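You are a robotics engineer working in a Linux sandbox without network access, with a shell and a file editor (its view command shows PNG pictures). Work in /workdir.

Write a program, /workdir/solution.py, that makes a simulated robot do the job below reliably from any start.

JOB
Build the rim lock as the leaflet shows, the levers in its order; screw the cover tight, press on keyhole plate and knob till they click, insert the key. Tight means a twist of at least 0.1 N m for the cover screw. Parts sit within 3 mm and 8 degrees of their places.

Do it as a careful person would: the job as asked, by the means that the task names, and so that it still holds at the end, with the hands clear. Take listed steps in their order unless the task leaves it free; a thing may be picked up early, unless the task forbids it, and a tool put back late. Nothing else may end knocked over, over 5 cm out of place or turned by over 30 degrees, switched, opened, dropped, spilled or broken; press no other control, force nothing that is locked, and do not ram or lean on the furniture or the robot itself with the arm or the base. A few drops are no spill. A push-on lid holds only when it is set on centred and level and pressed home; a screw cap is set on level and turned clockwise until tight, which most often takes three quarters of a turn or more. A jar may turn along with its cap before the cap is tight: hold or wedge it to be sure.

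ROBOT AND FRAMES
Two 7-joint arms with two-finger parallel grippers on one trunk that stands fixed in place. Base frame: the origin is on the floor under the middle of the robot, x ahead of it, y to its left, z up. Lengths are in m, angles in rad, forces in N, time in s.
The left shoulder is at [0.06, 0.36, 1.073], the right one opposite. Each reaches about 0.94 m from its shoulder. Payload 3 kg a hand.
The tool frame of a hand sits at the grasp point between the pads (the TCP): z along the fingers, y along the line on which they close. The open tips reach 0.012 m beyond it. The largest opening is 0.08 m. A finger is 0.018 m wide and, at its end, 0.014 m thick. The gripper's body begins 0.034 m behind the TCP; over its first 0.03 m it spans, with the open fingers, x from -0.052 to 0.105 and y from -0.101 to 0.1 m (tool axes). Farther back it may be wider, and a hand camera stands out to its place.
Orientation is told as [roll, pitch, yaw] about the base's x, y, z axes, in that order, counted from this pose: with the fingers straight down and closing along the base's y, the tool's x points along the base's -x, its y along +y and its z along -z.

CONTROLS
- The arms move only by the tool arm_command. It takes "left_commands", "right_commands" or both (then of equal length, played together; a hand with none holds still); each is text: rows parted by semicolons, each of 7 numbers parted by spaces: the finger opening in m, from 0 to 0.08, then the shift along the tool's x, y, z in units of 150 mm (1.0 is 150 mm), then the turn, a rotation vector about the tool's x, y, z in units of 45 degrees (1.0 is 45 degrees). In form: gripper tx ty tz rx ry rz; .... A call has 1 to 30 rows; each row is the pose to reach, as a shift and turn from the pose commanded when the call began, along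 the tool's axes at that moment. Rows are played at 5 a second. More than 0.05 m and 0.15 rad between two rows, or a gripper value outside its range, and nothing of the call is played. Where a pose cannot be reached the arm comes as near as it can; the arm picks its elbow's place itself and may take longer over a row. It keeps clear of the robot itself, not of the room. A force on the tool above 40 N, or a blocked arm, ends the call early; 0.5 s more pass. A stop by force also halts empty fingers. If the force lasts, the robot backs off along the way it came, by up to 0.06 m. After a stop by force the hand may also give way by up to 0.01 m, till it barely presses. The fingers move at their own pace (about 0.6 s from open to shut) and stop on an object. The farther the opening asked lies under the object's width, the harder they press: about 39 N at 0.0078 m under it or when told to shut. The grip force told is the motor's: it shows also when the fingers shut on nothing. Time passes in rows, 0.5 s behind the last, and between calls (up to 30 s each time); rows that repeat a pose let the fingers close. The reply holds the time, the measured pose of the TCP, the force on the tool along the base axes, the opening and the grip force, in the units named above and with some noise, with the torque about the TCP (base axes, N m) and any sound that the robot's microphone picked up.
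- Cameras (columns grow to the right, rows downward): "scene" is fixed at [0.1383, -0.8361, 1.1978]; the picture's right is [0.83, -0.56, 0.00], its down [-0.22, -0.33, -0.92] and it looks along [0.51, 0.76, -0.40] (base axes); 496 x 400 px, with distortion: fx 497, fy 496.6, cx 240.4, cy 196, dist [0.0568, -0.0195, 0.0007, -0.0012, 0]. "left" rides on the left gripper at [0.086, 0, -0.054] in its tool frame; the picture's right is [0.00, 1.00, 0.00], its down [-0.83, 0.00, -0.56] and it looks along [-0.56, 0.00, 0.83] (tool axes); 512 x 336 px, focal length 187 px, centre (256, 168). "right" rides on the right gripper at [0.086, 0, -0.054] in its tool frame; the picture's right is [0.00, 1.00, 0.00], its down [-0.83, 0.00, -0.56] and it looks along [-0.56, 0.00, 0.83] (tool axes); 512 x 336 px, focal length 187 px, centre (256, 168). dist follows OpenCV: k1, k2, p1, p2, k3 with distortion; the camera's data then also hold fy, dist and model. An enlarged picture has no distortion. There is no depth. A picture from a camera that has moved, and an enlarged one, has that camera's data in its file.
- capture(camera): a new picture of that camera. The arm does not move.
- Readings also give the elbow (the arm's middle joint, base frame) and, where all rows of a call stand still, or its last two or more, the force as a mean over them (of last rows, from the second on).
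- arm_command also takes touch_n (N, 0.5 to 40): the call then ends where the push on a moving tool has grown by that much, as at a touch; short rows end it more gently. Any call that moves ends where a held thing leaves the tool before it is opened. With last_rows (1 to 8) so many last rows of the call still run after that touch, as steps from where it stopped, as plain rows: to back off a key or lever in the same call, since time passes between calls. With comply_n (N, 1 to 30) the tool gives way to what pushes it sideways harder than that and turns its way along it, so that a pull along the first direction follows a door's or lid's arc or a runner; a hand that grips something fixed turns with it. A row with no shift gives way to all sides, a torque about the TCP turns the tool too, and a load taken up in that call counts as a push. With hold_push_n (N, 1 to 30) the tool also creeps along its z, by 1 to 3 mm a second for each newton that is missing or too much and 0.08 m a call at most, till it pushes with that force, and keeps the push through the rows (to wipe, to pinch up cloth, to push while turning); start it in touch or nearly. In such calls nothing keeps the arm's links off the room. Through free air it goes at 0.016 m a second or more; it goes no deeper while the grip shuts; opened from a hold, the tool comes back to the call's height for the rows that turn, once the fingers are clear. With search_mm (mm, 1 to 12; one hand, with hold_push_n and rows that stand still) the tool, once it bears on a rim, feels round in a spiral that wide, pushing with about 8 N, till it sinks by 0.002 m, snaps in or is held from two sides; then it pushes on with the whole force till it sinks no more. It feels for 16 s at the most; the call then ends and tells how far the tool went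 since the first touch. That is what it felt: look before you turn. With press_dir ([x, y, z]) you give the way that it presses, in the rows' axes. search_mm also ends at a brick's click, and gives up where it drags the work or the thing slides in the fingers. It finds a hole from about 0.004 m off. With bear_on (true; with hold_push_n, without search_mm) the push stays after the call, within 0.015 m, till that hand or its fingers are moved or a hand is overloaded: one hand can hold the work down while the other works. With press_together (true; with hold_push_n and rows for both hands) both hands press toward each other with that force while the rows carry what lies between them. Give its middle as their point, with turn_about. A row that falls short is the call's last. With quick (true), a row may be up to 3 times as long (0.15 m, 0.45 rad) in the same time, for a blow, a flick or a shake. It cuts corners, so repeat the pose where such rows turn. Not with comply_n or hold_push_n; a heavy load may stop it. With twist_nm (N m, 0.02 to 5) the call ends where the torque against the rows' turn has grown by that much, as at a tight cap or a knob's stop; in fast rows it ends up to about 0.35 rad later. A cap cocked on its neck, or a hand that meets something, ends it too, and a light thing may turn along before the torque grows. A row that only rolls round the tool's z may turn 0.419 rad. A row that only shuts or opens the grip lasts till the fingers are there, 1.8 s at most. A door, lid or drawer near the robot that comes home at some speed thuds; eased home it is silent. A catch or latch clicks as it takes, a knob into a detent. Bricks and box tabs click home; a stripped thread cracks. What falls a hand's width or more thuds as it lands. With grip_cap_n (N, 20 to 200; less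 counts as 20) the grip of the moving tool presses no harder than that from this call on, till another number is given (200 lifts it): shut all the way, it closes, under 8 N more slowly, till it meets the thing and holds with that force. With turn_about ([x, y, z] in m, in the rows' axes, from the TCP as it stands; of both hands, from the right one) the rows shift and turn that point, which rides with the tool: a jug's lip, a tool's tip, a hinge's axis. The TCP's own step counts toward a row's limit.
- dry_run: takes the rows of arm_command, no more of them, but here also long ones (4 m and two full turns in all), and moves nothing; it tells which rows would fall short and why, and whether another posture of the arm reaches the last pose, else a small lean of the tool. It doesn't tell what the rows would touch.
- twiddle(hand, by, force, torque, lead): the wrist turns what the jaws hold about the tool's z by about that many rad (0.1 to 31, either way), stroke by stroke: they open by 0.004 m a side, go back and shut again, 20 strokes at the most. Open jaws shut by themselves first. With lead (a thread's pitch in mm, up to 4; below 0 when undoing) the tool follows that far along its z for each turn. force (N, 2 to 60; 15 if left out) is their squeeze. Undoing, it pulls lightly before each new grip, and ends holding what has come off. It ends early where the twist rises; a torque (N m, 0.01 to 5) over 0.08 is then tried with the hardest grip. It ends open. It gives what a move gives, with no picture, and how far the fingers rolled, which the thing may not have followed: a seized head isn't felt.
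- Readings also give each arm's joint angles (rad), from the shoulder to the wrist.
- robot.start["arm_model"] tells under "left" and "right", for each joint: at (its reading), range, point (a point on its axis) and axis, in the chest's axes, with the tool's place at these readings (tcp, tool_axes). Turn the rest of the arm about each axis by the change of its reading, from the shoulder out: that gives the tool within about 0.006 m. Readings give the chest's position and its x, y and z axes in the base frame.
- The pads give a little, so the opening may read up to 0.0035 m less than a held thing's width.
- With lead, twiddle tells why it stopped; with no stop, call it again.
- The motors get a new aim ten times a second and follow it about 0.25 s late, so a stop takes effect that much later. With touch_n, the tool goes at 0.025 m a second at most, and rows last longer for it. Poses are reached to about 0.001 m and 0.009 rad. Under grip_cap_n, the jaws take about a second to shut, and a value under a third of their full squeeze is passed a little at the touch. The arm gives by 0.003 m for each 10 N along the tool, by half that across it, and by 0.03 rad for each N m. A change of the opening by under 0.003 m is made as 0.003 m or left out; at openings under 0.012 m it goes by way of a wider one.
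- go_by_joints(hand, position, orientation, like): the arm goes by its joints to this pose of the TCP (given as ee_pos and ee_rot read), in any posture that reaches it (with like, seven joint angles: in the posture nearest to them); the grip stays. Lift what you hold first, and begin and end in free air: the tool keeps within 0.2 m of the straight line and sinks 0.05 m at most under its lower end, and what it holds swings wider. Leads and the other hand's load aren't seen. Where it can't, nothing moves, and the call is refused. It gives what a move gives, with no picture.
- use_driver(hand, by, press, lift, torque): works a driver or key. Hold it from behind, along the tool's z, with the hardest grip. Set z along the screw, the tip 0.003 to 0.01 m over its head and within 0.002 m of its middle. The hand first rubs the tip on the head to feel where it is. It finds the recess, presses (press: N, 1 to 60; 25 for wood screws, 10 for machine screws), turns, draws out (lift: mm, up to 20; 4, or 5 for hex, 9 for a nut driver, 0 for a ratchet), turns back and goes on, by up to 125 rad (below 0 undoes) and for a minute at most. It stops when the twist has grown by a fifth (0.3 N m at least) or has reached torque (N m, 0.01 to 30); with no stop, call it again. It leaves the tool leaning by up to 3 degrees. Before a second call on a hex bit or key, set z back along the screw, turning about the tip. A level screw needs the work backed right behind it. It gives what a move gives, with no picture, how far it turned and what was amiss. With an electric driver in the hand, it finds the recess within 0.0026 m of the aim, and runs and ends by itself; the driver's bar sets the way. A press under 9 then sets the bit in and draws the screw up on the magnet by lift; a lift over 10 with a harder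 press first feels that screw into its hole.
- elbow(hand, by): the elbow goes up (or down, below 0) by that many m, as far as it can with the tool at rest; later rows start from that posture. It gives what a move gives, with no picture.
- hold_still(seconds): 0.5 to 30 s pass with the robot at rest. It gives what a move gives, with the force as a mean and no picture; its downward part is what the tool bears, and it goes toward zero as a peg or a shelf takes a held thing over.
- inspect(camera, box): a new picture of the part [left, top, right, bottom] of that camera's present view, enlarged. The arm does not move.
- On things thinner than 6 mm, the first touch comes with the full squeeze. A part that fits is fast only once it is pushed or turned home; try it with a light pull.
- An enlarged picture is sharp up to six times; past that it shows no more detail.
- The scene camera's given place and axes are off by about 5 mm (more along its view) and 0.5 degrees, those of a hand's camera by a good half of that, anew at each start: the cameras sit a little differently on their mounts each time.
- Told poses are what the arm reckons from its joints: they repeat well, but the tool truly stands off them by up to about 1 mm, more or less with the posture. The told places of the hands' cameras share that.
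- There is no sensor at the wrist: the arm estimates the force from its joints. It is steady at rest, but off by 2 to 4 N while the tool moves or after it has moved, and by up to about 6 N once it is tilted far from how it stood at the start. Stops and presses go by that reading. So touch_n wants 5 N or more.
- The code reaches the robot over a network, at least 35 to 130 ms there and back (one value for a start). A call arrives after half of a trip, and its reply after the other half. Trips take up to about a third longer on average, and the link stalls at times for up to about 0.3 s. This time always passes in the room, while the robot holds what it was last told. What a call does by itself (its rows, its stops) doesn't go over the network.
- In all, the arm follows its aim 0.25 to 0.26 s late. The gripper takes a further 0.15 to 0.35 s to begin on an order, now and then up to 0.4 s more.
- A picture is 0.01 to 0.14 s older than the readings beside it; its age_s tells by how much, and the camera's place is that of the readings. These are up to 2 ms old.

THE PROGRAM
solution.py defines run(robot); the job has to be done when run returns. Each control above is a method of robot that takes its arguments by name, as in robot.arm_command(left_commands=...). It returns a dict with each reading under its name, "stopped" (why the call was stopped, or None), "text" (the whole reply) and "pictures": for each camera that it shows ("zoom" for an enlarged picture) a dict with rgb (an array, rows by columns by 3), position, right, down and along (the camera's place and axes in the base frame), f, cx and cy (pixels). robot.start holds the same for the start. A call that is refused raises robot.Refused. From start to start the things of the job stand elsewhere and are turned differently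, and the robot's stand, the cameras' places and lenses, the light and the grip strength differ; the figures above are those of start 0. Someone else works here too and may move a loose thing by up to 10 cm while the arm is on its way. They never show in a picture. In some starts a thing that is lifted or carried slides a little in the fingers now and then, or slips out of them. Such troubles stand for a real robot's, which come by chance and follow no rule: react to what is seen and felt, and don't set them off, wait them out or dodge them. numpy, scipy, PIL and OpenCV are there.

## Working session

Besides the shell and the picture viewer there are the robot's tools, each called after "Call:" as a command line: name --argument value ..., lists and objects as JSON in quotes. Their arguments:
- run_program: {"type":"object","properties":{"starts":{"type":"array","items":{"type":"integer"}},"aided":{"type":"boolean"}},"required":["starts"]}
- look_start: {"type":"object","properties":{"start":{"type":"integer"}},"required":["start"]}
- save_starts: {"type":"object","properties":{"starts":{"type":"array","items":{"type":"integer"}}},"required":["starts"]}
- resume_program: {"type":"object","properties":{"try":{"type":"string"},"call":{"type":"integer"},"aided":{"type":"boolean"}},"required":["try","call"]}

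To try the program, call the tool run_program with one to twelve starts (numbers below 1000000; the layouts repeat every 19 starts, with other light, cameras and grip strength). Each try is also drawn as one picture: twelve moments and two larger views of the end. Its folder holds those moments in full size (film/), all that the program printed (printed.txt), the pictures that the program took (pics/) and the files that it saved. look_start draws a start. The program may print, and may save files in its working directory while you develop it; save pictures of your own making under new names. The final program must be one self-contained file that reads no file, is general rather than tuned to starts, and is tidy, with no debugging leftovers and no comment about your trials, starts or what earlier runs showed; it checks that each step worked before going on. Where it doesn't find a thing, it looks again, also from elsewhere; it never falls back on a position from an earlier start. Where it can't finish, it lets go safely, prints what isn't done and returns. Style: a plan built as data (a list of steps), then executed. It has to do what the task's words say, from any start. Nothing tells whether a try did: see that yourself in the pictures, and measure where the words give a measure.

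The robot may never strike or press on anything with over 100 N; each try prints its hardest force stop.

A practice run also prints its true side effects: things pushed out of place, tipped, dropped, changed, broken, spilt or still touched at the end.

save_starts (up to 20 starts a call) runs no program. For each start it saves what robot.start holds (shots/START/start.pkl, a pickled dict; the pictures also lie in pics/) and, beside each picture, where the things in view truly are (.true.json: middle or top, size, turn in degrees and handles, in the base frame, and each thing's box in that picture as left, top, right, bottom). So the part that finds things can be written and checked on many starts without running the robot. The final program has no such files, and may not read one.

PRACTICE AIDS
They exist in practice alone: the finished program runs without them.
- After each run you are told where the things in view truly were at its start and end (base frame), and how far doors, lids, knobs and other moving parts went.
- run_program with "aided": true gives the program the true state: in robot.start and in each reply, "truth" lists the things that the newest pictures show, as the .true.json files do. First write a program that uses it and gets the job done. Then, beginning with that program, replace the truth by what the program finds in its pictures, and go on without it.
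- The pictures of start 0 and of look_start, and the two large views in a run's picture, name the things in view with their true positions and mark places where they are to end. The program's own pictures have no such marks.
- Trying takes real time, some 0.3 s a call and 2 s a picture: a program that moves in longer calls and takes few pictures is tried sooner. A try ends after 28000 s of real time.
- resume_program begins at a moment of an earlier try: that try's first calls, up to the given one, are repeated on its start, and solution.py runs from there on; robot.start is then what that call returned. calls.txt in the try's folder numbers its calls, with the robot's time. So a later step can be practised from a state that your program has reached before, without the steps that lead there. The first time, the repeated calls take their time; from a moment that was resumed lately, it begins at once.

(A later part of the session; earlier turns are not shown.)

```bash
cd /workdir; cat src/f_lookout.py src/a_geometry.py
```

```text
from e_bench import *

# ----------------------------------------------------------------------------
# Looking for things and measuring them
# ----------------------------------------------------------------------------

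PAINTS = {"red": (1.0, 0.0, 0.0), "yellow": (1.0, 0.85, 0.0), "green": (0.0, 1.0, 0.2), "blue": (0.0, 0.25, 1.0)}
LEVERS = [f"{colour} lever" for colour in LEVER_COLOURS]
PAINTED = grid((6, 1), (7, 1)) + (16, 0, 3)


def colour_at(picture, points):
    pixels = picture.project(points)
    pixels = np.rint(pixels[picture.inside(pixels)]).astype(int)
    return np.median(picture.rgb[pixels[:, 1], pixels[:, 0]], axis=0) if len(pixels) else np.zeros(3)


def tint_of(colour):
    return (colour + 1) / (colour + 1).sum()


def name_paints(samples):
    """Which lever each of five colour samples shows, and whether that is clear."""
    samples = np.asarray(samples, float) + 1
    best = None
    for order in permutations(LEVER_COLOURS):
        tints = np.log(samples / samples[order.index("white")])
        tints -= tints.mean(1, keepdims=True)
        matches = [unit(tint) @ unit(PAINTS[colour] - np.mean(PAINTS[colour]))
                   for tint, colour in zip(tints, order) if colour != "white"]
        if best is None or sum(matches) > sum(best[0]):
            best = matches, order
    return [f"{colour} lever" for colour in best[1]], min(best[0]) > 0.7


class Lookout:
    """Keeps the bench's poses true to what the hands' cameras see."""

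    SIDES = {
        "left": ((570, 970, 0, 470), {"tray": 0, "bolt": 0, "latch": 0, "follower": 0, "rose": 8}),
        "right": ((570, 970, -580, 30), {"case": 3, "mat": 0, "rack": 0, "cover": 0, "screwdriver": 0}),
    }
    FOUND, SEEN, SPOTTED, CLEAR, SURE = 0.42, 0.4, 0.5, 0.6, 0.75

    def __init__(self, bench, arms):
        self.bench, self.arms, self.tints = bench, arms, {}

    def screen(self, pictures, arm, *without):
        """Tells the pictures what stands in their way."""
        hands = [body for other in self.arms for body in fingers_at(other.pose, other.width)]
        hands += [(PALM, other.pose) for other in self.arms if other is not arm]
        for picture in pictures:
            picture.blockers = hands + self.bench.bodies("mat", "leaflet", *without)
        return pictures

    def overview(self, arm, area, zoom=3):
        region = at_height(rectangle(area[0] - 20, area[1] + 20, area[2] - 30, area[3] + 30), TABLE)
        return arm.panorama(region, zoom)

    def survey(self, arm):
        """Notes what is still unknown on this arm's side; tells whether nothing is missing now."""
        area, heights = self.SIDES[arm.side]
        picture = self.overview(arm, area)
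        for name, height in heights.items():
            if name not in self.bench.loose:
                fit = search(picture, KINDS[name], area, [TABLE + height])[0]
                if fit.score > self.FOUND:
                    self.bench.loose[name] = fit.pose
        wanted = list(heights)
        if "rack" in heights and "rack" in self.bench.loose:
            for name, place in RACK_PLACES.items():
                self.bench.loose.setdefault(name, self.bench.pose("rack") @ place)
        if "tray" in heights:
            wanted += LEVERS
            if LEVERS[0] not in self.bench.loose:
                self.find_levers(picture, area)
        return all(name in self.bench.loose for name in wanted)

    def find_levers(self, picture, area):
        places = []
        for fit in search(picture, LEVER, area, [TABLE + 16], count=14):
            middle = apply(fit.pose, LEVER.shape.middle)
            if fit.score > self.FOUND and all(
                    np.linalg.norm(middle - apply(other, LEVER.shape.middle)) > 25 for other in places):
                places.append(fit.pose)
        if len(places) >= len(LEVERS):
            samples = [colour_at(picture, apply(place, PAINTED)) for place in places[:len(LEVERS)]]
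            names, clear = name_paints(samples)
            if clear:
                self.bench.loose.update(zip(names, places))
                self.tints.update(zip(names, map(tint_of, samples)))

    def read_leaflet(self, arm):
        """The levers in the leaflet's order, from the icons of its five lever panels; None if unclear."""
        shape, sheet = KINDS["leaflet"].shape, flat(945, -80, TABLE + 8.4)
        picture = arm.panorama(apply(sheet, shape.corners * (1, 1.7, 1.1)), 3)
        guesses = best_guesses([picture], shape, [sheet @ turn("z", yaw) for yaw in np.arange(-16, 17, 1.5)],
                               grid((80, 4), (200, 4)), 3, 6)
        fit = best_fit([picture], shape, guesses, [10, 10, 1, 0.3, 0.3, 5], reaches=(6, 4, 3, 2, 1.5, 1.5))
        paints = [apply(fit.pose @ LEANING, grid((1, 0.25), (1, 0.25)) + icon) for icon in LEVER_ICONS]
        if fit.share < 0.7 or not picture.unblocked(np.vstack(paints), 3).all():
            return None
        self.bench.loose["leaflet"] = fit.pose
        names, clear = name_paints([colour_at(picture, paint) for paint in paints])
        return names if clear else None

    def is_itself(self, picture, name, place):
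        """Tells a lever from the others by its paint."""
        if name not in LEVERS:
            return True
        paint = apply(place, PAINTED)
        paint = paint[picture.unblocked(paint)]
        tint = tint_of(colour_at(picture, paint))
        return not len(paint) or name == min(LEVERS, key=lambda lever: np.abs(self.tints[lever] - tint).sum())

    def spot(self, pictures, name, area):
        """Searches two views of an area for a thing, which may lie on others; tells whether it was found."""
        kind, first, fits = self.bench.kind(name), pictures[0], []
        twins = [self.bench.pose(other) for other in (*self.bench.loose, *self.bench.built)
                 if other != name and KINDS[other] is kind]
        heights = {TABLE, round(self.bench.pose(name)[2, 3])}
        for picture in pictures:
            picture.blockers = picture.blockers[:2]
        roughs = search(first, kind, area, heights, count=10)
        for picture in pictures:
            picture.blockers += self.bench.bodies("mat", "leaflet", name, *self.bench.load_of(name))
        for rough in roughs:
            sight = first.camera[:3, 3] - apply(rough.pose, kind.shape.middle)
            shifts = np.outer((TABLE + np.arange(0, 36, 1.5) - rough.pose[2, 3]) / sight[2], sight)
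            guesses = best_guesses(pictures, kind.shape, [rough.pose], shifts, 1.5, 1)
            fit = best_fit(pictures, kind.shape, guesses, [5, 5, 5, 4, 4, 5], reaches=(3, 2, 1.5, 1, 0.7, 0.6),
                           frame=pose(kind.shape.middle))
            if (fit.share > self.SPOTTED and self.is_itself(first, name, fit.pose)
                    and all(apart(fit.pose, twin) > 6 for twin in twins if name not in LEVERS)):
                fits.append(fit)
        if fits:
            self.bench.put(name, max(fits, key=lambda fit: fit.score).pose)
        return bool(fits)

    def follow(self, pictures, kind, guess, doubt, reach, swing, rise=0.0, tilts=0):
        """Fits a thing near its guessed pose.

        It may be off by `reach` mm aside, `rise` mm in height, `swing` degrees of yaw and `tilts` steps of tilt.
        """
        if not kind.shows_yaw and tilt_of(guess) < 30:
            swing, doubt = 0, [*doubt[:5], 0.01]
        slack = float(np.clip(reach / 8, 0.5, 1.5))
        step = np.degrees(2 * slack / kind.shape.radius)
        middle = pose(apply(guess, kind.shape.middle))
        places = [middle @ turn("zxy", angles) @ inverse(middle) @ guess
                  for angles in grid((swing, step), (tilts, 1), (tilts, 1)) * (1, *2 * [min(2 * step, 12)])]
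        shifts = grid((reach, slack), (reach, slack), (rise, slack))
        guesses = best_guesses(pictures, kind.shape, places, shifts, slack, 2 + tilts)
        frame = pose(kind.shape.middle) @ level_frame(guess)
        return best_fit(pictures, kind.shape, [guess, *guesses], doubt, favour=0.03, frame=frame)

    def check(self, arm, name):
        """Measures a loose thing anew from close by."""
        guess, kind = self.bench.pose(name), self.bench.kind(name)
        picture = arm.look(apply(guess, kind.shape.corners), 8)
        pictures = self.screen([picture], arm, name)
        fit = self.follow(pictures, kind, guess, [3, 3, 0.6, 0.4, 0.4, 4], 6, 6)
        if fit.share < self.SURE:
            askew = self.follow(pictures, kind, guess, [3, 3, 3, 6, 6, 4], 12, 12, 9, 2)
            if askew.share > max(fit.share + 0.12, self.SPOTTED):
                fit = askew
        if fit.share < self.SEEN or not self.is_itself(picture, name, fit.pose):
            raise Setback(f"the {name} is not where it was", name)
        if self.bench.carrier_of(name) == "rack" and name in RACK_PLACES:
            rack = self.bench.pose("rack")
            if apart(fit.pose, rack @ RACK_PLACES[name]) < 8:
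                self.bench.put("rack", pose((fit.pose - rack @ RACK_PLACES[name])[:3, 3]) @ rack)
        self.bench.put(name, fit.pose)

    def view_lock(self, arms, points):
        """Each arm's picture of these points; the first arm tells where the lock is, the others follow it."""
        kind, views = self.bench.kind("case"), []
        for arm in arms:
            guess = self.bench.pose("case")
            pair = [arm.look(apply(guess, kind.shape.corners)), arm.look(points, 6)]
            self.screen(pair, arm, "case", *(["cover"] if kind is CLOSED_CASE else []))
            fit = self.follow(pair, kind, guess, [3, 3, 1.5, 0.5, 0.5, 3], 5, 3)
            if fit.share > self.SEEN:
                if not views:
                    self.bench.put("case", fit.pose)
                pair[1].camera = self.bench.pose("case") @ inverse(fit.pose) @ pair[1].camera
                views.append((arm, pair[1]))
            elif not views:
                raise Setback("the lock is not where it was", "case")
        return views

    def screened(self, views, name):
        return [self.screen([picture], arm, name)[0] for arm, picture in views]

    def in_hand(self, views, name, tool, grasp):
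        """Fits a held part, which may have slid or swung between the pads, or been gripped askew."""
        kind, pictures, best = KINDS[name], self.screened(views, name), None
        spin = 0.01 if not kind.shows_yaw else 4 if grasp.grip.round else 0.7
        step = np.degrees(1.6 / kind.shape.radius)
        for slide, swing, cock in ((6, 3 * step, 0), (12, 30, 0), (6, 15, 24)):
            places = [tool @ turn("yxz", angles) @ inverse(grasp.tool) for angles in grid((swing, step), (cock, 8))]
            slides = grid((slide, 0.75), (cock / 8, 1), (slide, 0.75)) @ tool[:3, :3].T
            guesses = [tool @ inverse(grasp.tool), *best_guesses(pictures, kind.shape, places, slides, 0.75, 2)]
            fit = best_fit(pictures, kind.shape, guesses, [1.5, 0.4 + cock / 24, 1.5, 0.5 + cock / 8, 2, spin],
                           favour=0.06, frame=grasp.tool)
            if best is None or fit.share > best.share + 0.1:
                best = fit
            if best.share > self.CLEAR:
                break
        return best

    def in_lock(self, views, name, guess, play, rise=0.0):
        """Fits a part in the lock; it may stand about `play` mm off the guess, and lean a little."""
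        doubt = [1.5, 1.5, play, 2 * play, 2 * play, 3 * play]
        return self.follow(self.screened(views, name), KINDS[name], guess, doubt, 2 + play, 3 * play, rise, int(play))
import re
from dataclasses import dataclass
from itertools import islice, permutations, product

import cv2
import numpy as np
from scipy.spatial import ConvexHull
from scipy.spatial.transform import Rotation

# ----------------------------------------------------------------------------
# Poses (4 x 4 matrices; lengths in mm, angles in degrees unless named otherwise)
# ----------------------------------------------------------------------------


def pose(position=(0, 0, 0), rotation=None):
    matrix = np.eye(4)
    matrix[:3, 3] = position
    if rotation is not None:
        matrix[:3, :3] = rotation
    return matrix


def shift(x=0.0, y=0.0, z=0.0):
    return pose((x, y, z))


def turn(axis, degrees):
    return pose(rotation=Rotation.from_euler(axis, degrees, degrees=True).as_matrix())


def flat(x, y, z, yaw=0.0):
    return shift(x, y, z) @ turn("z", yaw)


def lifted(matrix, height):
    return shift(z=height) @ matrix


def inverse(matrix):
    return np.linalg.inv(matrix)


def apply(matrix, points):
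    return np.asarray(points, float) @ matrix[:3, :3].T + matrix[:3, 3]


def from_vector(vector):
    """The pose of a shift (mm) and a rotation vector (rad)."""
    return pose(vector[:3], Rotation.from_rotvec(vector[3:]).as_matrix())


def to_vector(matrix):
    return np.r_[matrix[:3, 3], Rotation.from_matrix(matrix[:3, :3]).as_rotvec()]


def yaw_of(matrix):
    return np.degrees(np.arctan2(matrix[1, 0], matrix[0, 0]))


def tilt_of(matrix):
    return np.degrees(np.arccos(np.clip(matrix[2, 2], -1, 1)))


def apart(first, second):
    """The level distance between the origins of two poses."""
    return np.linalg.norm((first - second)[:2, 3])


def wrap(degrees, period=360.0):
    return (degrees + period / 2) % period - period / 2


def upright(tool):
    """The tool's pose with its lean taken out, so that it points straight down."""
    axis = np.cross(tool[:3, 2], (0, 0, -1))
    angle = np.arccos(np.clip(-tool[2, 2], -1, 1))
    return pose(tool[:3, 3], Rotation.from_rotvec(angle * unit(axis)).as_matrix() @ tool[:3, :3])


def unit(vectors):
    return vectors / np.maximum(np.linalg.norm(vectors, axis=-1, keepdims=True), 1e-9)


# ----------------------------------------------------------------------------
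# Shapes: unions of convex solids, with lines drawn on their faces
# ----------------------------------------------------------------------------


def at_height(outline, z):
    return np.c_[np.asarray(outline, float), np.full(len(outline), float(z))]


def rectangle(x0, x1, y0, y1):
    return np.array([(x0, y0), (x1, y0), (x1, y1), (x0, y1)], float)


def arc(x, y, radius, start=0.0, end=360.0, count=24):
    angles = np.radians(np.linspace(start, end, count, endpoint=abs(end - start) < 360))
    return np.c_[x + radius * np.cos(angles), y + radius * np.sin(angles)]


def prism(outline, z0, z1):
    return np.vstack([at_height(outline, z0), at_height(outline, z1)])


def box(x0, x1, y0, y1, z0, z1):
    return prism(rectangle(x0, x1, y0, y1), z0, z1)


def lathe(x, y, profile, count=24):
    """An upright round solid from (radius, height) pairs."""
    return np.vstack([at_height(arc(x, y, radius, count=count), z) for radius, z in profile])


def rounded(x0, x1, y0, y1, radius, count=6):
    return np.vstack([arc(x1 - radius, y1 - radius, radius, 0, 90, count),
                      arc(x0 + radius, y1 - radius, radius, 90, 180, count),
                      arc(x0 + radius, y0 + radius, radius, 180, 270, count),
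                      arc(x1 - radius, y0 + radius, radius, 270, 360, count)])


def soft_box(x0, x1, y0, y1, z0, z1, radius):
    """A box with all edges rounded."""
    rings = []
    for angle in np.radians([0, 30, 60, 90]):
        inset, rise = radius * (1 - np.cos(angle)), radius * np.sin(angle)
        outline = rounded(x0 + inset, x1 - inset, y0 + inset, y1 - inset, radius - inset, 4)
        rings.append(prism(outline, z0 + radius - rise, z1 - radius + rise))
    return np.vstack(rings)


def loop(points, facing=(0.0, 0.0, 1.0)):
    """A closed line on a face: its points, and the way the face looks at each."""
    points = np.vstack([points, points[0]])
    return points, np.tile(facing, (len(points), 1))


def opening(outline, z0, z1):
    """The two rims of a hole through a plate."""
    return [loop(at_height(outline, z1)), loop(at_height(outline, z0), (0.0, 0.0, -1.0))]


class Shape:
    """Convex solids that show edges, lines on their faces, and solids that only hide."""

    CREASE = np.cos(np.radians(50))

    def __init__(self, solids=(), lines=(), blanks=(), spacing=1.0):
        self.makings, self.volumes = (solids, lines, blanks), [*solids, *blanks]
        self.planes, self.bounds = [], []
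        edges, offset = [], 0
        for index, corners in enumerate(self.volumes):
            hull = ConvexHull(corners)
            self.planes.append(np.unique(hull.equations.round(5), axis=0))
            middle = (corners.min(0) + corners.max(0)) / 2
            self.bounds.append((middle, np.linalg.norm(corners - middle, axis=1).max()))
            if index < len(solids):
                edges += self._hull_edges(hull, offset)
                offset += len(corners)
        for points, facing in lines:
            edges += [(offset + i, offset + i + 1, facing[i], facing[i], True)
                      for i in range(len(points) - 1)]
            offset += len(points)
        corners = np.vstack([*solids, *(points for points, _ in lines), *blanks])
        self.middle = (corners.min(0) + corners.max(0)) / 2
        self.radius = np.linalg.norm(corners - self.middle, axis=1).max()
        self.corners = corners[ConvexHull(corners).vertices]
        self._sample(corners, edges, spacing)

    @classmethod
    def joined(cls, placed, spacing=1.0):
        """One shape from several (shape, pose) pairs."""
        solids, lines, blanks = [], [], []
        for shape, place in placed:
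            solids += [apply(place, solid) for solid in shape.makings[0]]
            lines += [(apply(place, points), facing @ place[:3, :3].T) for points, facing in shape.makings[1]]
            blanks += [apply(place, blank) for blank in shape.makings[2]]
        return cls(solids, lines, blanks, spacing)

    def _hull_edges(self, hull, offset):
        edges = []
        for face, (triangle, neighbours) in enumerate(zip(hull.simplices, hull.neighbors)):
            for k, other in enumerate(neighbours):
                left, right = hull.equations[face, :3], hull.equations[other, :3]
                if face < other and left @ right < 0.9995:
                    edges.append((offset + triangle[k - 1], offset + triangle[k - 2],
                                  left, right, left @ right < self.CREASE))
        return edges

    def _sample(self, corners, edges, spacing):
        rows = []
        for a, b, left, right, crease in edges:
            length = np.linalg.norm(corners[a] - corners[b])
            count = int(np.clip(round(length / spacing), 1, 12 + length / (4 * spacing)))
            rows += [(a, b, (i + 0.5) / count, crease, *left, *right) for i in range(count)]
        rows = np.array(rows, float).reshape(-1, 10)
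        first, second = (corners[rows[:, i].astype(int)] for i in (0, 1))
        points = first + rows[:, 2:3] * (second - first)
        real = ~self.contains(points, -0.08)
        for face, other in ((rows[:, 4:7], rows[:, 7:10]), (rows[:, 7:10], rows[:, 4:7])):
            beyond = points + 0.2 * unit(other - (other * face).sum(1, keepdims=True) * face)
            goes_on = self.contains(beyond - 0.03 * face) & ~self.contains(beyond + 0.03 * face)
            real &= ~(goes_on & ((other * face).sum(1) < self.CREASE))
        rows = rows[real]
        self.points, self.tangents = points[real], unit(second - first)[real]
        self.crease, self.left, self.right = rows[:, 3] > 0, rows[:, 4:7], rows[:, 7:10]

    def contains(self, points, margin=0.0):
        inside = np.zeros(len(points), bool)
        for planes, (middle, radius) in zip(self.planes, self.bounds):
            near = np.flatnonzero(((points - middle) ** 2).sum(1) < (radius + 2 * abs(margin)) ** 2)
            if len(near):
                inside[near] |= (points[near] @ planes[:, :3].T + planes[:, 3]).max(1) < margin
        return inside

    def hides(self, points, eye, margin=-0.08):
        """Which of the points lie behind this shape, seen from the eye (all in its frame)."""
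        hidden = np.zeros(len(points), bool)
        rays = eye - points
        lengths = np.maximum((rays ** 2).sum(1), 1e-9)

        def passes(middle, radius):
            nearest = np.clip(((middle - points) * rays).sum(1) / lengths, 0, 1)
            miss = points + nearest[:, None] * rays - middle
            return (miss ** 2).sum(1) < (radius + abs(margin)) ** 2

        if not passes(self.middle, self.radius).any():
            return hidden
        for planes, bound in zip(self.planes, self.bounds):
            near = np.flatnonzero(passes(*bound) & ~hidden)
            if not len(near):
                continue
            height = points[near] @ planes[:, :3].T + planes[:, 3] - margin
            rate = rays[near] @ planes[:, :3].T
            rate[np.abs(rate) < 1e-9] = 1e-9
            crossing = -height / rate
            enter = np.where(rate < 0, crossing, 0).max(1, initial=0)
            leave = np.where(rate > 0, crossing, 1).min(1, initial=1)
            hidden[near] = enter < leave
        return hidden

    def seen_from(self, eye):
        """Indices of the edge points that show from the eye (in this shape's frame)."""
        sight = eye - self.points
        left, right = (sight * self.left).sum(1) > 0, (sight * self.right).sum(1) > 0
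        shown = np.flatnonzero((left != right) | (self.crease & left))
        return shown[~self.hides(self.points[shown], eye)]

    def skin(self, spacing):
        """Points on the edges and just under the faces."""
        low, high = self.corners.min(0), self.corners.max(0)
        axes = [np.linspace(a, b, int((b - a) / spacing) + 2) for a, b in zip(low, high)]
        points = np.stack(np.meshgrid(*axes), -1).reshape(-1, 3)
        return np.vstack([self.points, points[self.contains(points, 0.01) & ~self.contains(points, -0.9 * spacing)]])
```

```bash
cd /workdir; cat src/b_models.py; cat dev.py w/ev.sh w/lg.sh
```

```text
from a_geometry import *

# ----------------------------------------------------------------------------
# The hand
# ----------------------------------------------------------------------------

DOWN = pose(rotation=np.diag([-1.0, 1.0, -1.0]))
MOUNT = shift(86.1, 0, -53.6) @ turn("y", -34.21) @ turn("z", 90)
TIP_REACH, TIP_HALF, TIP_RADIUS = 12.2, 8.8, 4.45


def make_finger():
    """A finger in the tool's axes; y counts outward from its pad, which has crossed grooves."""
    def slab(outline, y, side):
        return np.c_[side * outline[:, 0], np.full(len(outline), y), outline[:, 1]]

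    def tip(x, z):
        corner = arc(TIP_HALF - TIP_RADIUS, TIP_REACH - TIP_RADIUS, TIP_RADIUS, 0, 90, 5)
        return np.vstack([[(x, z), (TIP_HALF, z)], corner, [(x, TIP_REACH)]])

    solids = []
    for side in (-1, 1):
        solids.append(np.vstack([slab(tip(2.16, 5.68), 0.06, side), slab(tip(0, 3.52), 1.6, side)]))
        solids.append(np.vstack([slab(rectangle(2.16, TIP_HALF, -5.33, 1.36), 0.06, side),
                                 slab(rectangle(0, TIP_HALF, -5.33, 3.52), 1.6, side)]))
    for z, depths in ((-5.33, (1.6, 9.65)), (-5.82, (9.65, 14.45))):
        solids.append(np.vstack([slab(tip(0, z), y, side) for y in depths for side in (-1, 1)]))
    solids.append(np.vstack([at_height(rectangle(-9.06, 9.06, 8.16, 15.62), -5.82),
                             at_height(rectangle(-10.46, 10.46, 18.52, 26.4), -24)]))
    return Shape(solids)


def make_palm():
    """The gripper's body with the box on its back, the camera on its stalk, and the wrist."""
    def across(outline, half):
        return np.array([(x, y, z) for x, z in outline for y in (-half, half)], float)

    body = [box(-18, 18, -95, 95, -40, -34), box(-21, 21, -101, 101, -60, -40), box(-32, 32, -104, 104, -105, -90)]
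    return Shape([np.vstack(body), box(-52, -20, -17, 17, -86, -44), lathe(0, 0, [(50, -150), (50, -100)]),
                  across([(92, -45), (73, -59), (92, -84), (111, -70)], 14),
                  across([(80, -62), (85, -75), (30, -105), (25, -92)], 8)], spacing=2.0)


FINGER = make_finger()
PALM = make_palm()
FINGER_SKIN = Shape([box(-TIP_HALF, TIP_HALF, 0, 14.45, -5.8, TIP_REACH), FINGER.volumes[-1]]).skin(1.6)
PALM_SKIN = PALM.skin(4.0)


def fingers_at(tool, width):
    return [(FINGER, tool @ turn("z", side) @ shift(y=width / 2)) for side in (0, 180)]


def finger_points(width):
    return np.vstack([apply(place, FINGER_SKIN) for _, place in fingers_at(np.eye(4), width)])


# ----------------------------------------------------------------------------
# The lock's parts and what they lie on; each has its origin in its underside
# ----------------------------------------------------------------------------

TABLE = 740.0
FLOOR, RIM, LID = 3.0, 24.0, 27.0
PIVOT, HUB, KEYWAY = (-22, -14), (-50, 38), (10, -38)
SCREW_POSTS = ((52, -41), (-62, -40))


def pin(x, y, radius, z0, z1, taper=1.8):
    return lathe(x, y, [(radius, z0), (radius, z1 - taper), (radius - taper / 2.1, z1)], 16)


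def keyhole(x, y):
    return np.vstack([arc(x, y, 3.55, -55, 235, 16), [(x - 2.05, y - 13), (x + 2.05, y - 13)]])


def make_case():
    walls = [(-78, -75, -56, 56), (-75, 75, -56, -53), (-75, 21.4, 53, 56), (30.6, 75, 53, 56),
             (75, 78, -56, -26.6), (75, 78, -1.4, 11.4), (75, 78, 32.6, 56)]
    solids = [box(-78, 78, -56, 56, 0, FLOOR), box(21.4, 30.6, 53, 56, FLOOR, 8),
              box(-45, -42, 16, 28, FLOOR, 10)]
    solids += [box(*wall, FLOOR, RIM) for wall in walls]
    solids += [pin(*at, 2.8, FLOOR, 30, 2.0) for at in (PIVOT, (62, 44))]
    solids += [pin(14, y, 2, FLOOR, 12) for y in (15.5, 28.5)]
    solids += [pin(*arc(*HUB, 11.4, angle, angle, 1)[0], 2, FLOOR, 9) for angle in (45, 135, 215, 325)]
    solids += [lathe(*at, [(6.5, FLOOR), (6.5, RIM)]) for at in SCREW_POSTS]
    solids += [box(x - 1.4, x + 1.4, y - 1.2, y + 1.2, FLOOR, 8)
               for x in (-39.5, -17.5) for y in (16.25, 27.75)]
    holes = [(arc(*at, 2.5), RIM) for at in SCREW_POSTS] + [(arc(*KEYWAY, 3.5), FLOOR)]
    return Shape(solids, [loop(at_height(*hole)) for hole in holes], spacing=1.5)


def make_follower():
    return Shape([lathe(0, 0, [(9, 0), (9, 20)]), box(-4, 4, -20, -7, 0, 8), pin(0, -16, 2, 8, 17)],
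                 opening(rectangle(-4.3, 4.3, -4.3, 4.3), 0, 20))


def make_latch():
    head = [(50, -10), (80, -10), (89, 7), (89, 10), (50, 10)]
    return Shape([box(-14, 50, -4, 4, 0, 8), prism(head, 0, 19), box(69.6, 74.4, 10, 14.8, 0, 19),
                  pin(-8, 0, 2, 8, 17)])


def make_snib():
    return Shape([box(-8, 8, -10, -2, 0, 19.8), box(-4.2, 4.2, -2, 2, 6, 19.8),
                  soft_box(-8.2, 8.2, 2, 10, 0, 20, 1.8)])


def make_spring():
    """A coil along x. Only its two end turns are drawn, since all the others look alike."""
    def wire(first, flank):
        turns = np.linspace(first, first + 1, 25)
        along = np.interp(turns, (0, 0.75, 9.25, 10), (-13, -12.3, 12.3, 13)) + flank
        outward = np.c_[0 * turns, np.sin(2 * np.pi * turns), -np.cos(2 * np.pi * turns)]
        return np.outer(along, (1, 0, 0)) + 3.8 * outward + (0, 0, 4), outward

    core = apply(shift(z=4) @ turn("y", 90), lathe(0, 0, [(3.3, -12.3), (3.3, 12.3)], 12))
    return Shape(lines=[wire(first, flank) for first in (0, 9) for flank in (-0.42, 0.42)], blanks=[core])


def make_bolt():
    return Shape([box(-42, 48, -9, 9, 0, 3), box(48, 78, -12, 12, 0, 20), pin(14, 0, 2.15, 3, 20)],
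                 opening(rectangle(-38, -18.9, -3.1, 3.1), 0, 3))


def make_link():
    return Shape([prism(np.vstack([arc(21, 0, 6, -90, 90, 9), arc(-21, 0, 6, 90, 270, 9)]), 0, 4)],
                 opening(arc(21, 0, 2.5, count=16), 0, 4) + opening(arc(-21, 0, 2.5, count=16), 0, 4))


def make_lever():
    heel = np.vstack([arc(0, 0, 8, 108, 252, 9), [(14, -13), (25, -13), (25, 13), (14, 13)]])
    toe = [(39, -13), (52, -13), (62, -8.5), (62, 9), (57, 13), (39, 13)]
    holes = (arc(0, 0, 3.1, count=16), rectangle(33.3, 38.7, -3.1, 3.1), rectangle(47.1, 53, -3.1, 3.1))
    return Shape([prism(heel, 0, 3), box(25, 39, -10, 13, 0, 3), prism(toe, 0, 3)],
                 [rim for hole in holes for rim in opening(hole, 0, 3)]
                 + [loop(at_height([(6, -9.7), (6, 9.7)], 3)), loop(at_height([(25, -13), (25, 13)], 3))])


def make_cover():
    holes = [arc(*at, 3.3) for at in (PIVOT, (62, 44), *SCREW_POSTS)] + [arc(*HUB, 6.55), keyhole(*KEYWAY)]
    return Shape([prism(rounded(-78, 78, -56, 56, 1.5, 3), 0, 3), soft_box(-14, 34, -3.4, 10.1, 1, 13.4, 2)]
                 + [pin(KEYWAY[0] + x, KEYWAY[1], 1.5, 3, 6.5, 1.2) for x in (-9, 9)],
                 [rim for hole in holes for rim in opening(hole, 0, 3)], spacing=1.5)


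def make_screw():
    return Shape([lathe(0, 0, [(2.3, 0), (2.95, 0.7), (2.95, 11)]), lathe(0, 0, [(5.5, 11), (5.5, 13.7), (4.5, 15)])],
                 [loop(at_height(arc(0, 0, 3.1), 15))], spacing=0.7)


def make_plate():
    holes = (keyhole(0, 0), arc(-9, 0, 1.95, count=12), arc(9, 0, 1.95, count=12))
    return Shape([prism(rounded(-14, 14, -17, 11, 8), 0, 6)],
                 [rim for hole in holes for rim in opening(hole, 0, 6)])


def make_rose():
    return Shape([lathe(0, 0, [(17, 0), (17, 6.2), (14.5, 8.2), (10, 9)], 32)], opening(arc(0, 0, 6.15), 0, 9))


def make_key():
    def standing(outline, x):
        return np.c_[np.full(len(outline), x), outline]

    bow = np.vstack([standing(arc(0, 63, 13), x) for x in (-2.25, 2.25)])
    return Shape([lathe(0, 0, [(2.85, 0), (2.85, 52)], 16), bow, box(-1.5, 1.5, -11.7, -2, 5, 19.8)],
                 [loop(standing(arc(0, 64, 7), 2.25 * side), (side, 0.0, 0.0)) for side in (-1, 1)])


def make_knob():
    angles = np.radians([-70, -55, -40, -27, -13, 0, 13, 27, 40, 55, 70, 85])
    radii = 23 * np.cos(angles) ** np.where(angles > 0, 0.8, 0.93)
    heights = 29.65 + np.where(angles > 0, 14.3, 13.5) * np.sin(angles)
    return Shape([lathe(0, 0, [(9.45, 0), (9.45, 18)]), lathe(0, 0, zip(radii, heights), 32)], spacing=1.5)


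def make_rack():
    solids = [box(-55, 55, -218.5, 71, 0, 8), box(-50, 50, -140, -104, 8, 30), box(-50, 50, -194, -170, 8, 20)]
    cradle = [box(x - 28, x - 24, y + 42.4, y + 45.6, 8, 20) for x in (-10, 10) for y in (-6.1, 6.1)]
    props = [box(-23, -17, -9, 9, 8, 15.5), box(17, 23, -9, 9, 8, 15.5), box(16, 52, -68, -40, 8, 15.5),
             box(-34, -26, -58, -50, 8, 20)]
    return Shape(solids, blanks=cradle + props, spacing=2.0)


def make_tray():
    rails = [box(x - 2, x + 2, -76, 76, 8, 15.5) for x in (-76, -28, 28, 76)]
    return Shape([box(-102, 102, -85, 85, 0, 8)], blanks=rails, spacing=2.0)


def make_screwdriver():
    def round_bar(profile):
        return apply(shift(-90, 0, 14.5) @ turn("y", 90), lathe(0, 0, profile, 16))

    return Shape([round_bar([(7, 1), (13, 5), (16.5, 14), (16.5, 58), (12, 85)]),
                  round_bar([(12, 85), (13, 98), (10, 105), (5, 107)]),
                  round_bar([(2.8, 107), (2.8, 194), (1, 198)])], spacing=2.0)


LEANING = turn("y", 30) @ turn("z", -90) @ turn("x", 90)
LEVER_ICONS = ((120, 257, 0), (187, 257, 0), (-147.7, 169.3, 0), (-80.7, 169.3, 0), (-13.7, 169.3, 0))


def make_leaflet():
    """The sheet as it leans; LEANING maps its face (x to the right, y upward) to its foot."""
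    strips = [apply(LEANING, box(-210, 210, y, y + 9, -4, -0.2)) for y in range(-4, 297, 9)]
    frames = [rectangle(-210, 210, -4.5, 297), rectangle(-201, 201, 3.7, 265.7), rectangle(-201, 201, 90.5, 178.5),
              rectangle(-134, 134, 90.5, 265.7), rectangle(-67, 67, 3.7, 265.7)]
    lines = [loop(apply(LEANING, at_height(frame, 0)), LEANING[:3, 2]) for frame in frames]
    return Shape(lines=lines, blanks=strips, spacing=3.0)


@dataclass
class Grip:
    """Where the pads go, in the part's frame.

    They close along the direction `across` (degrees), reach down to the height `tips` and are
    centred on (x, y) at the height `level`. The hand may lean by `least` to `most` degrees.
    On a thin part they `sink` so much deeper, unless they meet what it lies on.
    """
    x: float
    y: float
    across: float
    width: float
    tips: float
    level: float
    most: int = 21
    least: int = 0
    round: bool = False
    sink: float = 0.0

    def leans(self):
        return [lean for lean in range(-self.most, self.most + 1, 3) if abs(lean) >= self.least]

    def tool(self, flip, lean):
        """The tool's pose in the part's frame; it leans about the closing direction, camera up."""
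        angle, depth = np.radians(max(abs(lean), 1e-6)), self.level - self.tips
        chord = min(2 * TIP_HALF / np.cos(angle), 2 * depth / np.sin(2 * angle))
        side = 1 if lean >= 0 else -1
        corner = side * (chord / 2 - depth * np.tan(angle))
        return (flat(self.x, self.y, self.tips, self.across - 90 + flip) @ DOWN
                @ shift(x=-corner) @ turn("y", lean) @ shift(side * TIP_HALF, 0, -TIP_REACH))


@dataclass
class Kind:
    """A kind of thing, carried by its `grips` and slid by its `handles`.

    It looks alike every `period` degrees of yaw (0: at any yaw).
    """
    shape: Shape
    period: float = 360.0
    grips: tuple = ()
    handles: tuple = ()
    shows_yaw: bool = True

    def height(self):
        return self.shape.corners[:, 2].max()

    def alike(self, place):
        """All the poses that are the same as this one."""
        return [place @ turn("z", yaw) for yaw in np.arange(0, 360, self.period or 15)]

    def nearest(self, place, other):
        """Of the poses that are the same as this one, the one that is turned most like the other."""
        angle = yaw_of(inverse(place) @ other)
        return place @ turn("z", self.period * round(angle / self.period) if self.period else angle)


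def round_pin(x, width, tips, level):
    return tuple(Grip(x, 0, across, width, tips, level, 33, round=True) for across in range(0, 180, 15))


LEVER_COLOURS = ("red", "yellow", "green", "blue", "white")
LEVER = Kind(make_lever(), 360, (Grip(20, 0, 90, 26, 0.6, 3, 6, sink=1.8),))
SCREW = Kind(make_screw(), 0, (Grip(0, 0, 0, 11, 11.4, 14, 9, round=True, sink=1.5),), shows_yaw=False)
KINDS = {
    "case": Kind(make_case(), handles=tuple(Grip(x, -54.5, 90, 3, 12, 20) for x in (12, -8, -28))),
    "follower": Kind(make_follower(), 360, (Grip(0, 0, 0, 18, 9, 16, round=True),)),
    "latch": Kind(make_latch(), 360, (Grip(69.5, 3.5, 0, 39, 9, 16),),
                  (Grip(69.5, 0, 0, 39, 4, 14, 33), *round_pin(-8, 4, 8.7, 16))),
    "snib": Kind(make_snib(), 360, (Grip(0, 0, 90, 20, 10, 16),)),
    "spring": Kind(make_spring(), 180, (Grip(0, 0, 90, 8, 1.5, 5.3, 18, 18),)),
    "bolt": Kind(make_bolt(), 360, (Grip(63, 0, 0, 30, 6, 15),), round_pin(14, 4.3, 4.5, 15)),
    "link": Kind(make_link(), 180, (Grip(0, 0, 90, 12, -1.5, 3, 9), Grip(0, 0, 90, 12, 0.6, 4, 9, sink=1.5))),
    **{f"{colour} lever": LEVER for colour in LEVER_COLOURS},
    "cover": Kind(make_cover(), 360, (Grip(0, 3.35, 90, 13.5, 4, 10), Grip(10, 3.35, 0, 48, 4, 10))),
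    "first screw": SCREW,
    "second screw": SCREW,
    "spindle": Kind(Shape([soft_box(-4, 4, -4, 4, 0, 50, 0.6)]), 90, (Grip(0, 0, 0, 8, 36, 43),)),
    "keyhole plate": Kind(make_plate(), 360, (Grip(0, 0, 0, 28, 1.2, 5, 12), Grip(0, -3, 90, 28, 1.2, 5, 12))),
    "rose": Kind(make_rose(), 0, (Grip(0, 0, 0, 34, 0.8, 5, 12, round=True),), shows_yaw=False),
    "key": Kind(make_key(), 360, (Grip(0, 0, 0, 4.5, 54, 63),)),
    "knob": Kind(make_knob(), 90, (Grip(0, 0, 0, 46, 21.3, 30, round=True),), shows_yaw=False),
    "rack": Kind(make_rack(), handles=(Grip(0, -182, 90, 24, 11, 17),)),
    "tray": Kind(make_tray(), 180),
    "mat": Kind(Shape([box(-104, 104, -81, 81, 0, 3)], spacing=2.0), 180),
    "screwdriver": Kind(make_screwdriver()),
    "leaflet": Kind(make_leaflet()),
}
CLOSED_CASE = Kind(Shape.joined([(KINDS["case"].shape, shift()), (KINDS["cover"].shape, shift(z=RIM))], 2.0))

RACK_PLACES = {
    "knob": flat(-30, -54, 8), "link": flat(0, 0, 16), "keyhole plate": flat(34, -50.8, 16),
    "snib": flat(30, 44.2, 8), "spring": flat(-26, 44, 15), "spindle": flat(-36.4, -122, 8),
    "key": flat(36, -117.8, 8) @ turn("x", 3),
    "first screw": flat(36, -182, 9), "second screw": flat(-36, -182, 9),
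}
#!/usr/bin/env python3
"""usage: dev.py STOP [try step] [extra.py]: builds a dev solution.py; prints the call to resume at"""
import sys,pickle,zlib,base64,subprocess,glob
a=sys.argv[1:]; sk=[x[5:] for x in a if x.startswith('skip=')]; a=[x for x in a if not x.startswith('skip=')]; SK=[i for r in (sk[0].split(',') if sk else []) for i in range(int(r.split('-')[0]),int(r.split('-')[-1])+1)]; extra=[x for x in a if x.endswith('.py')]; a=[x for x in a if x not in extra]; st=''
if len(a)>1:
    raw=open(glob.glob(f'/workdir/runs/{a[1]}*')[0]+'/state%02d.pkl'%int(a[2]),'rb').read(); st=base64.b64encode(zlib.compress(raw)).decode(); print('resume',glob.glob(f'/workdir/runs/{a[1]}*')[0].split('/')[-1],'call',pickle.loads(raw)['n'])
open('/workdir/w/x_cfg.py','w').write(f'STOP={a[0]}\nSKIP={SK}\nKEEP=True\nSTATE="{st}"\n')
subprocess.run(['python3','/workdir/build.py','/workdir/w/x_cfg.py','/workdir/w/x_dev.py',*extra])
#!/bin/bash
# usage: ev.sh try from [to]: events only
W=${W:-150} /workdir/w/lg.sh $1 $2 $3 | sed -E 's/ (left|right)_mean force: \[[^]]*\]( \|)?//g; s/ real [0-9]+ cpu.*//' | grep -v -E '^ #[0-9]+ [lr] r[0-9]+ p=[^=]*w=[^=]*F=[^=]*t=[0-9]+ ?(left_mean.*|right_mean.*)?$' | awk '!/ (view_lock|spot) /{print; next} {for(i=1;i<NF;i++) if($i=="share"){ if(($2=="spot"&&$(i+1)>0.33)||($2=="view_lock"&&$(i+1)<0.5)) print}}' | grep -v -E "${X:-^$}"
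#!/bin/bash
# usage: lg.sh try from_step [to_step]: compact log
awk -v a=$2 -v b=${3:-$2} '/^STEP/{on=($2>=a&&$2<=b)} on' /workdir/runs/$1*/log.txt | sed -E "s/arm_com //; s/ +/ /g; s/\[ /[/g; s/ \]/]/g; s/\{'touch_n': ([0-9]+)(.0)?\}/T\1/; s/stopped in row ([0-9]+) \((\w+) hand\): the force on the tool changed by as much as was asked[^|]*/TOUCH@\1/; s/rows=/r/" | sed -E "s/ (left|right)_mean force: \[[^]]*\]( \|)?//g" | sed -E "s/ ?stops so far: [0-9]+, the hardest at [0-9]+ N( \|)?//" | cut -c1-${W:-170}
```

```bash
cd /workdir; cat w/x_dev.py; ls runs | grep 031; grep -h "twiddle" runs/031_start35/log.txt | cut -c1-420 | head -20
```

```text
import pickle,time,base64,zlib,re,sys
np.set_printoptions(suppress=True,linewidth=200,precision=2)
LOG=open('log.txt','w'); T0=time.time(); SPENT={}
_print=print
def log(*a): _print(*a,file=LOG,flush=True)
TN={'case':'rim lock case','bolt':'dead bolt','latch':'bevelled latch','follower':'brass follower','cover':'black lock cover','rose':'brass rose','spring':'latch spring','link':'copper link','snib':'snib slide','spindle':'square spindle','key':'long door key'}
class Counting:
    def __init__(s,r,n): s.r,s.n,s.start,s.truth,s.t=r,n,r.start,{},0; s.Refused=r.Refused
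    def __getattr__(s,k):
        f=getattr(s.r,k)
        def g(**kw):
            t0=time.time(); o=f(**kw); s.n+=1; SPENT[k]=SPENT.get(k,0)+time.time()-t0
            tr=o.get('truth') or []
            for t in (tr.get('things',[]) if isinstance(tr,dict) else tr):
                p=s.truth.get(t['name']); s.truth[t['name']]=t
                if p is None or np.abs(np.subtract(p['centre'],t['centre'])).max()>.0025 or abs(wrap(p['yaw']-t['yaw']))>3 or abs(p['tilt']-t['tilt'])>3: log('    TRUE',t['name'],np.array(t['centre'])*1e3,t['yaw'],t['tilt'])
            if k not in('inspect','capture'):
                h='left' if 'left_commands' in kw or kw.get('hand')=='left' else 'right'; s.t=o.get('t',0)
                extra=[l for l in o['text'].split('\n') if not re.match(r'(t:|(left|right)_(ee|wrist|moment|grip|grasp|joint|elbow)|chest|\w+ joints allow)',l)]
                log('  #%d %s %s rows=%d %s p=%s w=%.1f F=%s t=%.0f %s'%(s.n,k[:7],h[0],kw.get(h+'_commands','').count(';')+1,{a:b for a,b in kw.items() if 'commands' not in a} or '',np.array(o[h+'_ee_pos'])*1e3,o[h+'_gripper_width']*1e3,np.array(o[h+'_wrist_force']).round(1),s.t,' | '.join(extra)[:400]))
                if k=='twiddle': log('   stopped=',o['stopped'],[q for q in o if not q.startswith(('left_','right_'))],o['right_moment'])
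            return o
        return g
NF=[0]; _bf=best_fit
def kname(s): return next((n for n,k in KINDS.items() if k.shape is s),'closed' if s is CLOSED_CASE.shape else 'PALM' if s is PALM else 'FINGER')
def best_fit(pictures,shape,guesses,doubt,**o):
    f=_bf(pictures,shape,guesses,doubt,**o); name=kname(shape).split()[-1]; NF[0]+=1
    d=to_vector(inverse(guesses[0])@f.pose); who=sys._getframe(1).f_code.co_name
    if who=='follow': who=sys._getframe(2).f_code.co_name
    if who=='in_lock': who=sys._getframe(3).f_code.co_name
    log('  fit%d %s %s p=%s yaw %.1f tilt %.1f share %.2f n %d d0=%s %s'%(NF[0],who,name,f.pose[:3,3],yaw_of(f.pose),tilt_of(f.pose),f.share,f.count,d[:3],np.degrees(d[3:])))
    if KEEP and (who!='view_lock' or f.share<.6): pickle.dump(dict(name=name,pics=[dict(rgb=cv2.imencode('.jpg',p.rgb,[1,95,cv2.IMWRITE_JPEG_SAMPLING_FACTOR,cv2.IMWRITE_JPEG_SAMPLING_FACTOR_444])[1],f=p.focal,c=p.centre,camera=p.camera,blockers=[(kname(s),T) for s,T in p.blockers]) for p in pictures],guesses=guesses,doubt=doubt,o=o,pose=f.pose),open('fit%03d.pkl'%NF[0],'wb'))
    return f
def snapshot(w,i):
    st=dict(i=i,n=w.robot.n,loose=w.bench.loose,built=w.bench.built,order=w.lever_order,tints=w.lookout.tints,clicked=w.clicked,arms=[{k:getattr(a,k) for k in('aim','opening','correction','offset')} for a in(w.left,w.right)])
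    pickle.dump(st,open('state%02d.pkl'%i,'wb'))
def restore(w,st):
    fix=lambda D:{k:from_vector(to_vector(v)) for k,v in D.items()}
    w.bench.loose.update(fix(st['loose'])); w.bench.built.update(fix(st['built'])); w.lever_order=st['order']; w.lookout.tints=st.get('tints',{}); w.clicked=st.get('clicked',set())
    w.right.read(w.robot.hold_still(seconds=0.5)); o=w.robot.hold_still(seconds=0.5)
    for a,d in zip((w.left,w.right),st['arms']): a.__dict__.update(d); a.read(o); np.abs(a.aim-a.pose).max()>2 and (print("REPLAY OFF",(a.aim-a.pose)[:3,3]),setattr(a,'aim',a.pose))
    for s in PLAN:
        if s.skill is Locksmith.fit: w.seats[s.arguments[0]]=s.arguments[1]
        if s.skill is Locksmith.fit_lever and w.lever_order: w.seats[w.lever_order[s.arguments[0]]]=s.arguments[1]
def print(*a): _print(*a); log('PRINT',*a)
def run(robot):
    st=pickle.loads(zlib.decompress(base64.b64decode(STATE))) if STATE else None
    w=Locksmith(Counting(robot,st['n'] if st else 0))
    if st: restore(w,st)
    log('BEGIN',time.strftime('%H:%M:%S')); fails=0
    for i in range(st['i'] if st else 0,min(STOP,len(PLAN))):
        if i in SKIP: continue
        log('STEP',i,PLAN[i].label,'real',round(time.time()-T0),'cpu',round(time.process_time()),{k:round(v) for k,v in SPENT.items()})
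        try: ok=w.attempt(PLAN[i])
        except Exception: import traceback; print('CRASH',traceback.format_exc()[-500:]); ok=False
        if not ok:
            print('FAILED',i); fails+=1
            if i<2 or fails>1: break
            try: w.put_back()
            except Setback as e: print(e)
        snapshot(w,i+1)
    if 'after' in globals(): after(w)
    w.stand_back(); log('END',time.strftime('%H:%M:%S'),{k:round(v) for k,v in SPENT.items()})
    _print('end',time.strftime('%H:%M'),round(time.time()-T0),'s')
031_start24
031_start25
031_start26
031_start27
031_start28
031_start29
031_start30
031_start31
031_start32
031_start33
031_start34
031_start35
  #640 twiddle r rows=1 {'hand': 'right', 'by': 30.787608005179976, 'force': 15, 'torque': 0.2, 'lead': 0.05} p=[ 701.7 -130.1  781.7] w=17.8 F=[-1.5  1.8  0.5] t=1097 left_mean force: [-1.6, 0.32, 0.7] | right_mean force: [-1.32, 1.88, 0.65] | fingers rolled: 17.488 | strokes: 8
  #651 twiddle r rows=1 {'hand': 'right', 'by': 30.787608005179976, 'force': 15, 'torque': 0.2, 'lead': 0.05} p=[ 702.1 -130.7  781.5] w=17.8 F=[-2.4  4.   1.1] t=1172 left_mean force: [-2.13, 0.87, 0.77] | right_mean force: [-2.37, 4.04, 0.96] | fingers rolled: 18.326 | strokes: 7
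  #663 twiddle r rows=1 {'hand': 'right', 'by': 30.787608005179976, 'force': 15, 'torque': 0.2, 'lead': 0.05} p=[ 702.4 -131.3  782.7] w=17.3 F=[-1.4  2.   0.8] t=1255 left_mean force: [-1.43, 0.16, 0.83] | right_mean force: [-1.67, 1.86, 0.83] | fingers rolled: 18.326 | strokes: 7
  #675 twiddle r rows=1 {'hand': 'right', 'by': 30.787608005179976, 'force': 15, 'torque': 0.2, 'lead': 0.05} p=[ 702.2 -131.7  783.4] w=16.5 F=[-2.2  2.3  1. ] t=1332 left_mean force: [-0.49, 1.4, 0.35] | right_mean force: [-2.02, 2.32, 0.94] | fingers rolled: 12.217 | strokes: 7
  #687 twiddle r rows=1 {'hand': 'right', 'by': 30.787608005179976, 'force': 15, 'torque': 0.2, 'lead': 0.05} p=[ 702.8 -131.3  782.8] w=17.0 F=[-3.3  1.9  0. ] t=1416 left_mean force: [-1.1, 1.49, -0.23] | right_mean force: [-3.31, 2.02, -0.01] | fingers rolled: 14.591 | strokes: 7
  #698 twiddle r rows=1 {'hand': 'right', 'by': 30.787608005179976, 'force': 15, 'torque': 0.2, 'lead': 0.05} p=[ 702.5 -132.6  783. ] w=17.3 F=[-1.1  2.1  0.9] t=1492 left_mean force: [-1.49, 0.64, 0.07] | right_mean force: [-1.2, 2.19, 0.83] | fingers rolled: 18.5 | strokes: 7
  #710 twiddle r rows=1 {'hand': 'right', 'by': 30.787608005179976, 'force': 15, 'torque': 0.2, 'lead': 0.05} p=[ 703.4 -132.3  783.2] w=17.3 F=[0.1 1.5 1.1] t=1570 left_mean force: [-1.46, 0.73, 0.33] | right_mean force: [0.07, 1.63, 1.21] | fingers rolled: 18.5 | strokes: 7
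  #722 twiddle r rows=1 {'hand': 'right', 'by': 30.787608005179976, 'force': 15, 'torque': 0.2, 'lead': 0.05} p=[ 703.4 -132.8  782.8] w=17.3 F=[-0.5  2.   0.6] t=1651 left_mean force: [-1.36, 0.44, 0.6] | right_mean force: [-0.75, 1.95, 0.5] | fingers rolled: 18.5 | strokes: 7
  #734 twiddle r rows=1 {'hand': 'right', 'by': 30.787608005179976, 'force': 15, 'torque': 0.2, 'lead': 0.05} p=[ 704.7 -133.7  783.7] w=17.3 F=[-0.1  1.2  2.5] t=1731 left_mean force: [-1.59, 0.46, 1.3] | right_mean force: [-0.13, 1.19, 2.46] | fingers rolled: 18.5 | strokes: 7
  #746 twiddle r rows=1 {'hand': 'right', 'by': 30.787608005179976, 'force': 15, 'torque': 0.2, 'lead': 0.05} p=[ 704.7 -134.4  782.7] w=17.3 F=[-0.9  1.9  3.2] t=1812 left_mean force: [-0.11, -0.92, 0.81] | right_mean force: [-0.86, 1.88, 3.11] | fingers rolled: 18.5 | strokes: 7
  #758 twiddle r rows=1 {'hand': 'right', 'by': 30.787608005179976, 'force': 15, 'torque': 0.2, 'lead': 0.05} p=[ 705.  -133.2  783.5] w=17.3 F=[-0.8  0.   1.4] t=1895 left_mean force: [-0.51, -0.1, 0.7] | right_mean force: [-0.35, 0.06, 1.56] | fingers rolled: 18.5 | strokes: 7
  #770 twiddle r rows=1 {'hand': 'right', 'by': 30.787608005179976, 'force': 15, 'torque': 0.2, 'lead': 0.05} p=[ 705.1 -134.9  783.1] w=17.3 F=[-0.7  1.4  1. ] t=1980 left_mean force: [-0.66, -0.83, 0.65] | right_mean force: [-1.06, 1.51, 1.17] | fingers rolled: 15.359 | strokes: 8
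  #782 twiddle r rows=1 {'hand': 'right', 'by': 30.787608005179976, 'force': 15, 'torque': 0.2, 'lead': 0.05} p=[ 705.3 -134.8  782.7] w=17.3 F=[-0.8  0.   1.7] t=2065 left_mean force: [-0.9, -0.32, 0.48] | right_mean force: [-0.88, -0.23, 1.57] | fingers rolled: 18.5 | strokes: 7
  #794 twiddle r rows=1 {'hand': 'right', 'by': 30.787608005179976, 'force': 15, 'torque': 0.2, 'lead': 0.05} p=[ 705.2 -135.1  782.6] w=17.3 F=[-0.4  1.1  0.6] t=2151 left_mean force: [-0.59, 0.09, 0.49] | right_mean force: [-0.46, 0.9, 0.51] | fingers rolled: 18.5 | strokes: 7
  #806 twiddle r rows=1 {'hand': 'right', 'by': 30.787608005179976, 'force': 15, 'torque': 0.2, 'lead': 0.05} p=[ 704.8 -134.8  782.5] w=17.8 F=[-1.2  1.4  1.8] t=2228 left_mean force: [-0.74, 0.66, 0.54] | right_mean force: [-1.22, 1.61, 1.68] | fingers rolled: 7.714 | strokes: 8
  #817 twiddle r rows=1 {'hand': 'right', 'by': 30.787608005179976, 'force': 15, 'torque': 0.2, 'lead': 0.05} p=[ 704.8 -135.6  782.7] w=17.3 F=[-0.4  4.1  2. ] t=2311 left_mean force: [-0.4, -0.4, 0.93] | right_mean force: [-0.35, 4.01, 1.97] | fingers rolled: 18.5 | strokes: 7
  #829 twiddle r rows=1 {'hand': 'right', 'by': 30.787608005179976, 'force': 15, 'torque': 0.2, 'lead': 0.05} p=[ 704.3 -135.7  783. ] w=17.3 F=[-0.7  0.2  1.6] t=2396 left_mean force: [-1.69, 0.29, 0.07] | right_mean force: [-0.73, 0.11, 1.66] | fingers rolled: 18.5 | strokes: 7
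  #841 twiddle r rows=1 {'hand': 'right', 'by': 30.787608005179976, 'force': 15, 'torque': 0.2, 'lead': 0.05} p=[ 705.1 -136.1  782.8] w=17.3 F=[-0.2  0.8  0.8] t=2480 left_mean force: [-1.67, 0.4, -0.01] | right_mean force: [-0.16, 0.63, 0.85] | fingers rolled: 18.5 | strokes: 7
  #853 twiddle r rows=1 {'hand': 'right', 'by': 30.787608005179976, 'force': 15, 'torque': 0.2, 'lead': 0.05} p=[ 704.6 -136.6  782.7] w=17.3 F=[-2.7  1.   0.7] t=2564 left_mean force: [-0.4, 0.04, -0.07] | right_mean force: [-2.78, 0.92, 0.75] | fingers rolled: 18.5 | strokes: 7
  #865 twiddle r rows=1 {'hand': 'right', 'by': 30.787608005179976, 'force': 15, 'torque': 0.2, 'lead': 0.05} p=[ 705.2 -135.9  782.8] w=17.3 F=[-0.6  0.9  2.2] t=2650 left_mean force: [-0.35, -0.52, 0.48] | right_mean force: [-0.72, 0.84, 2.22] | fingers rolled: 18.5 | strokes: 7
```

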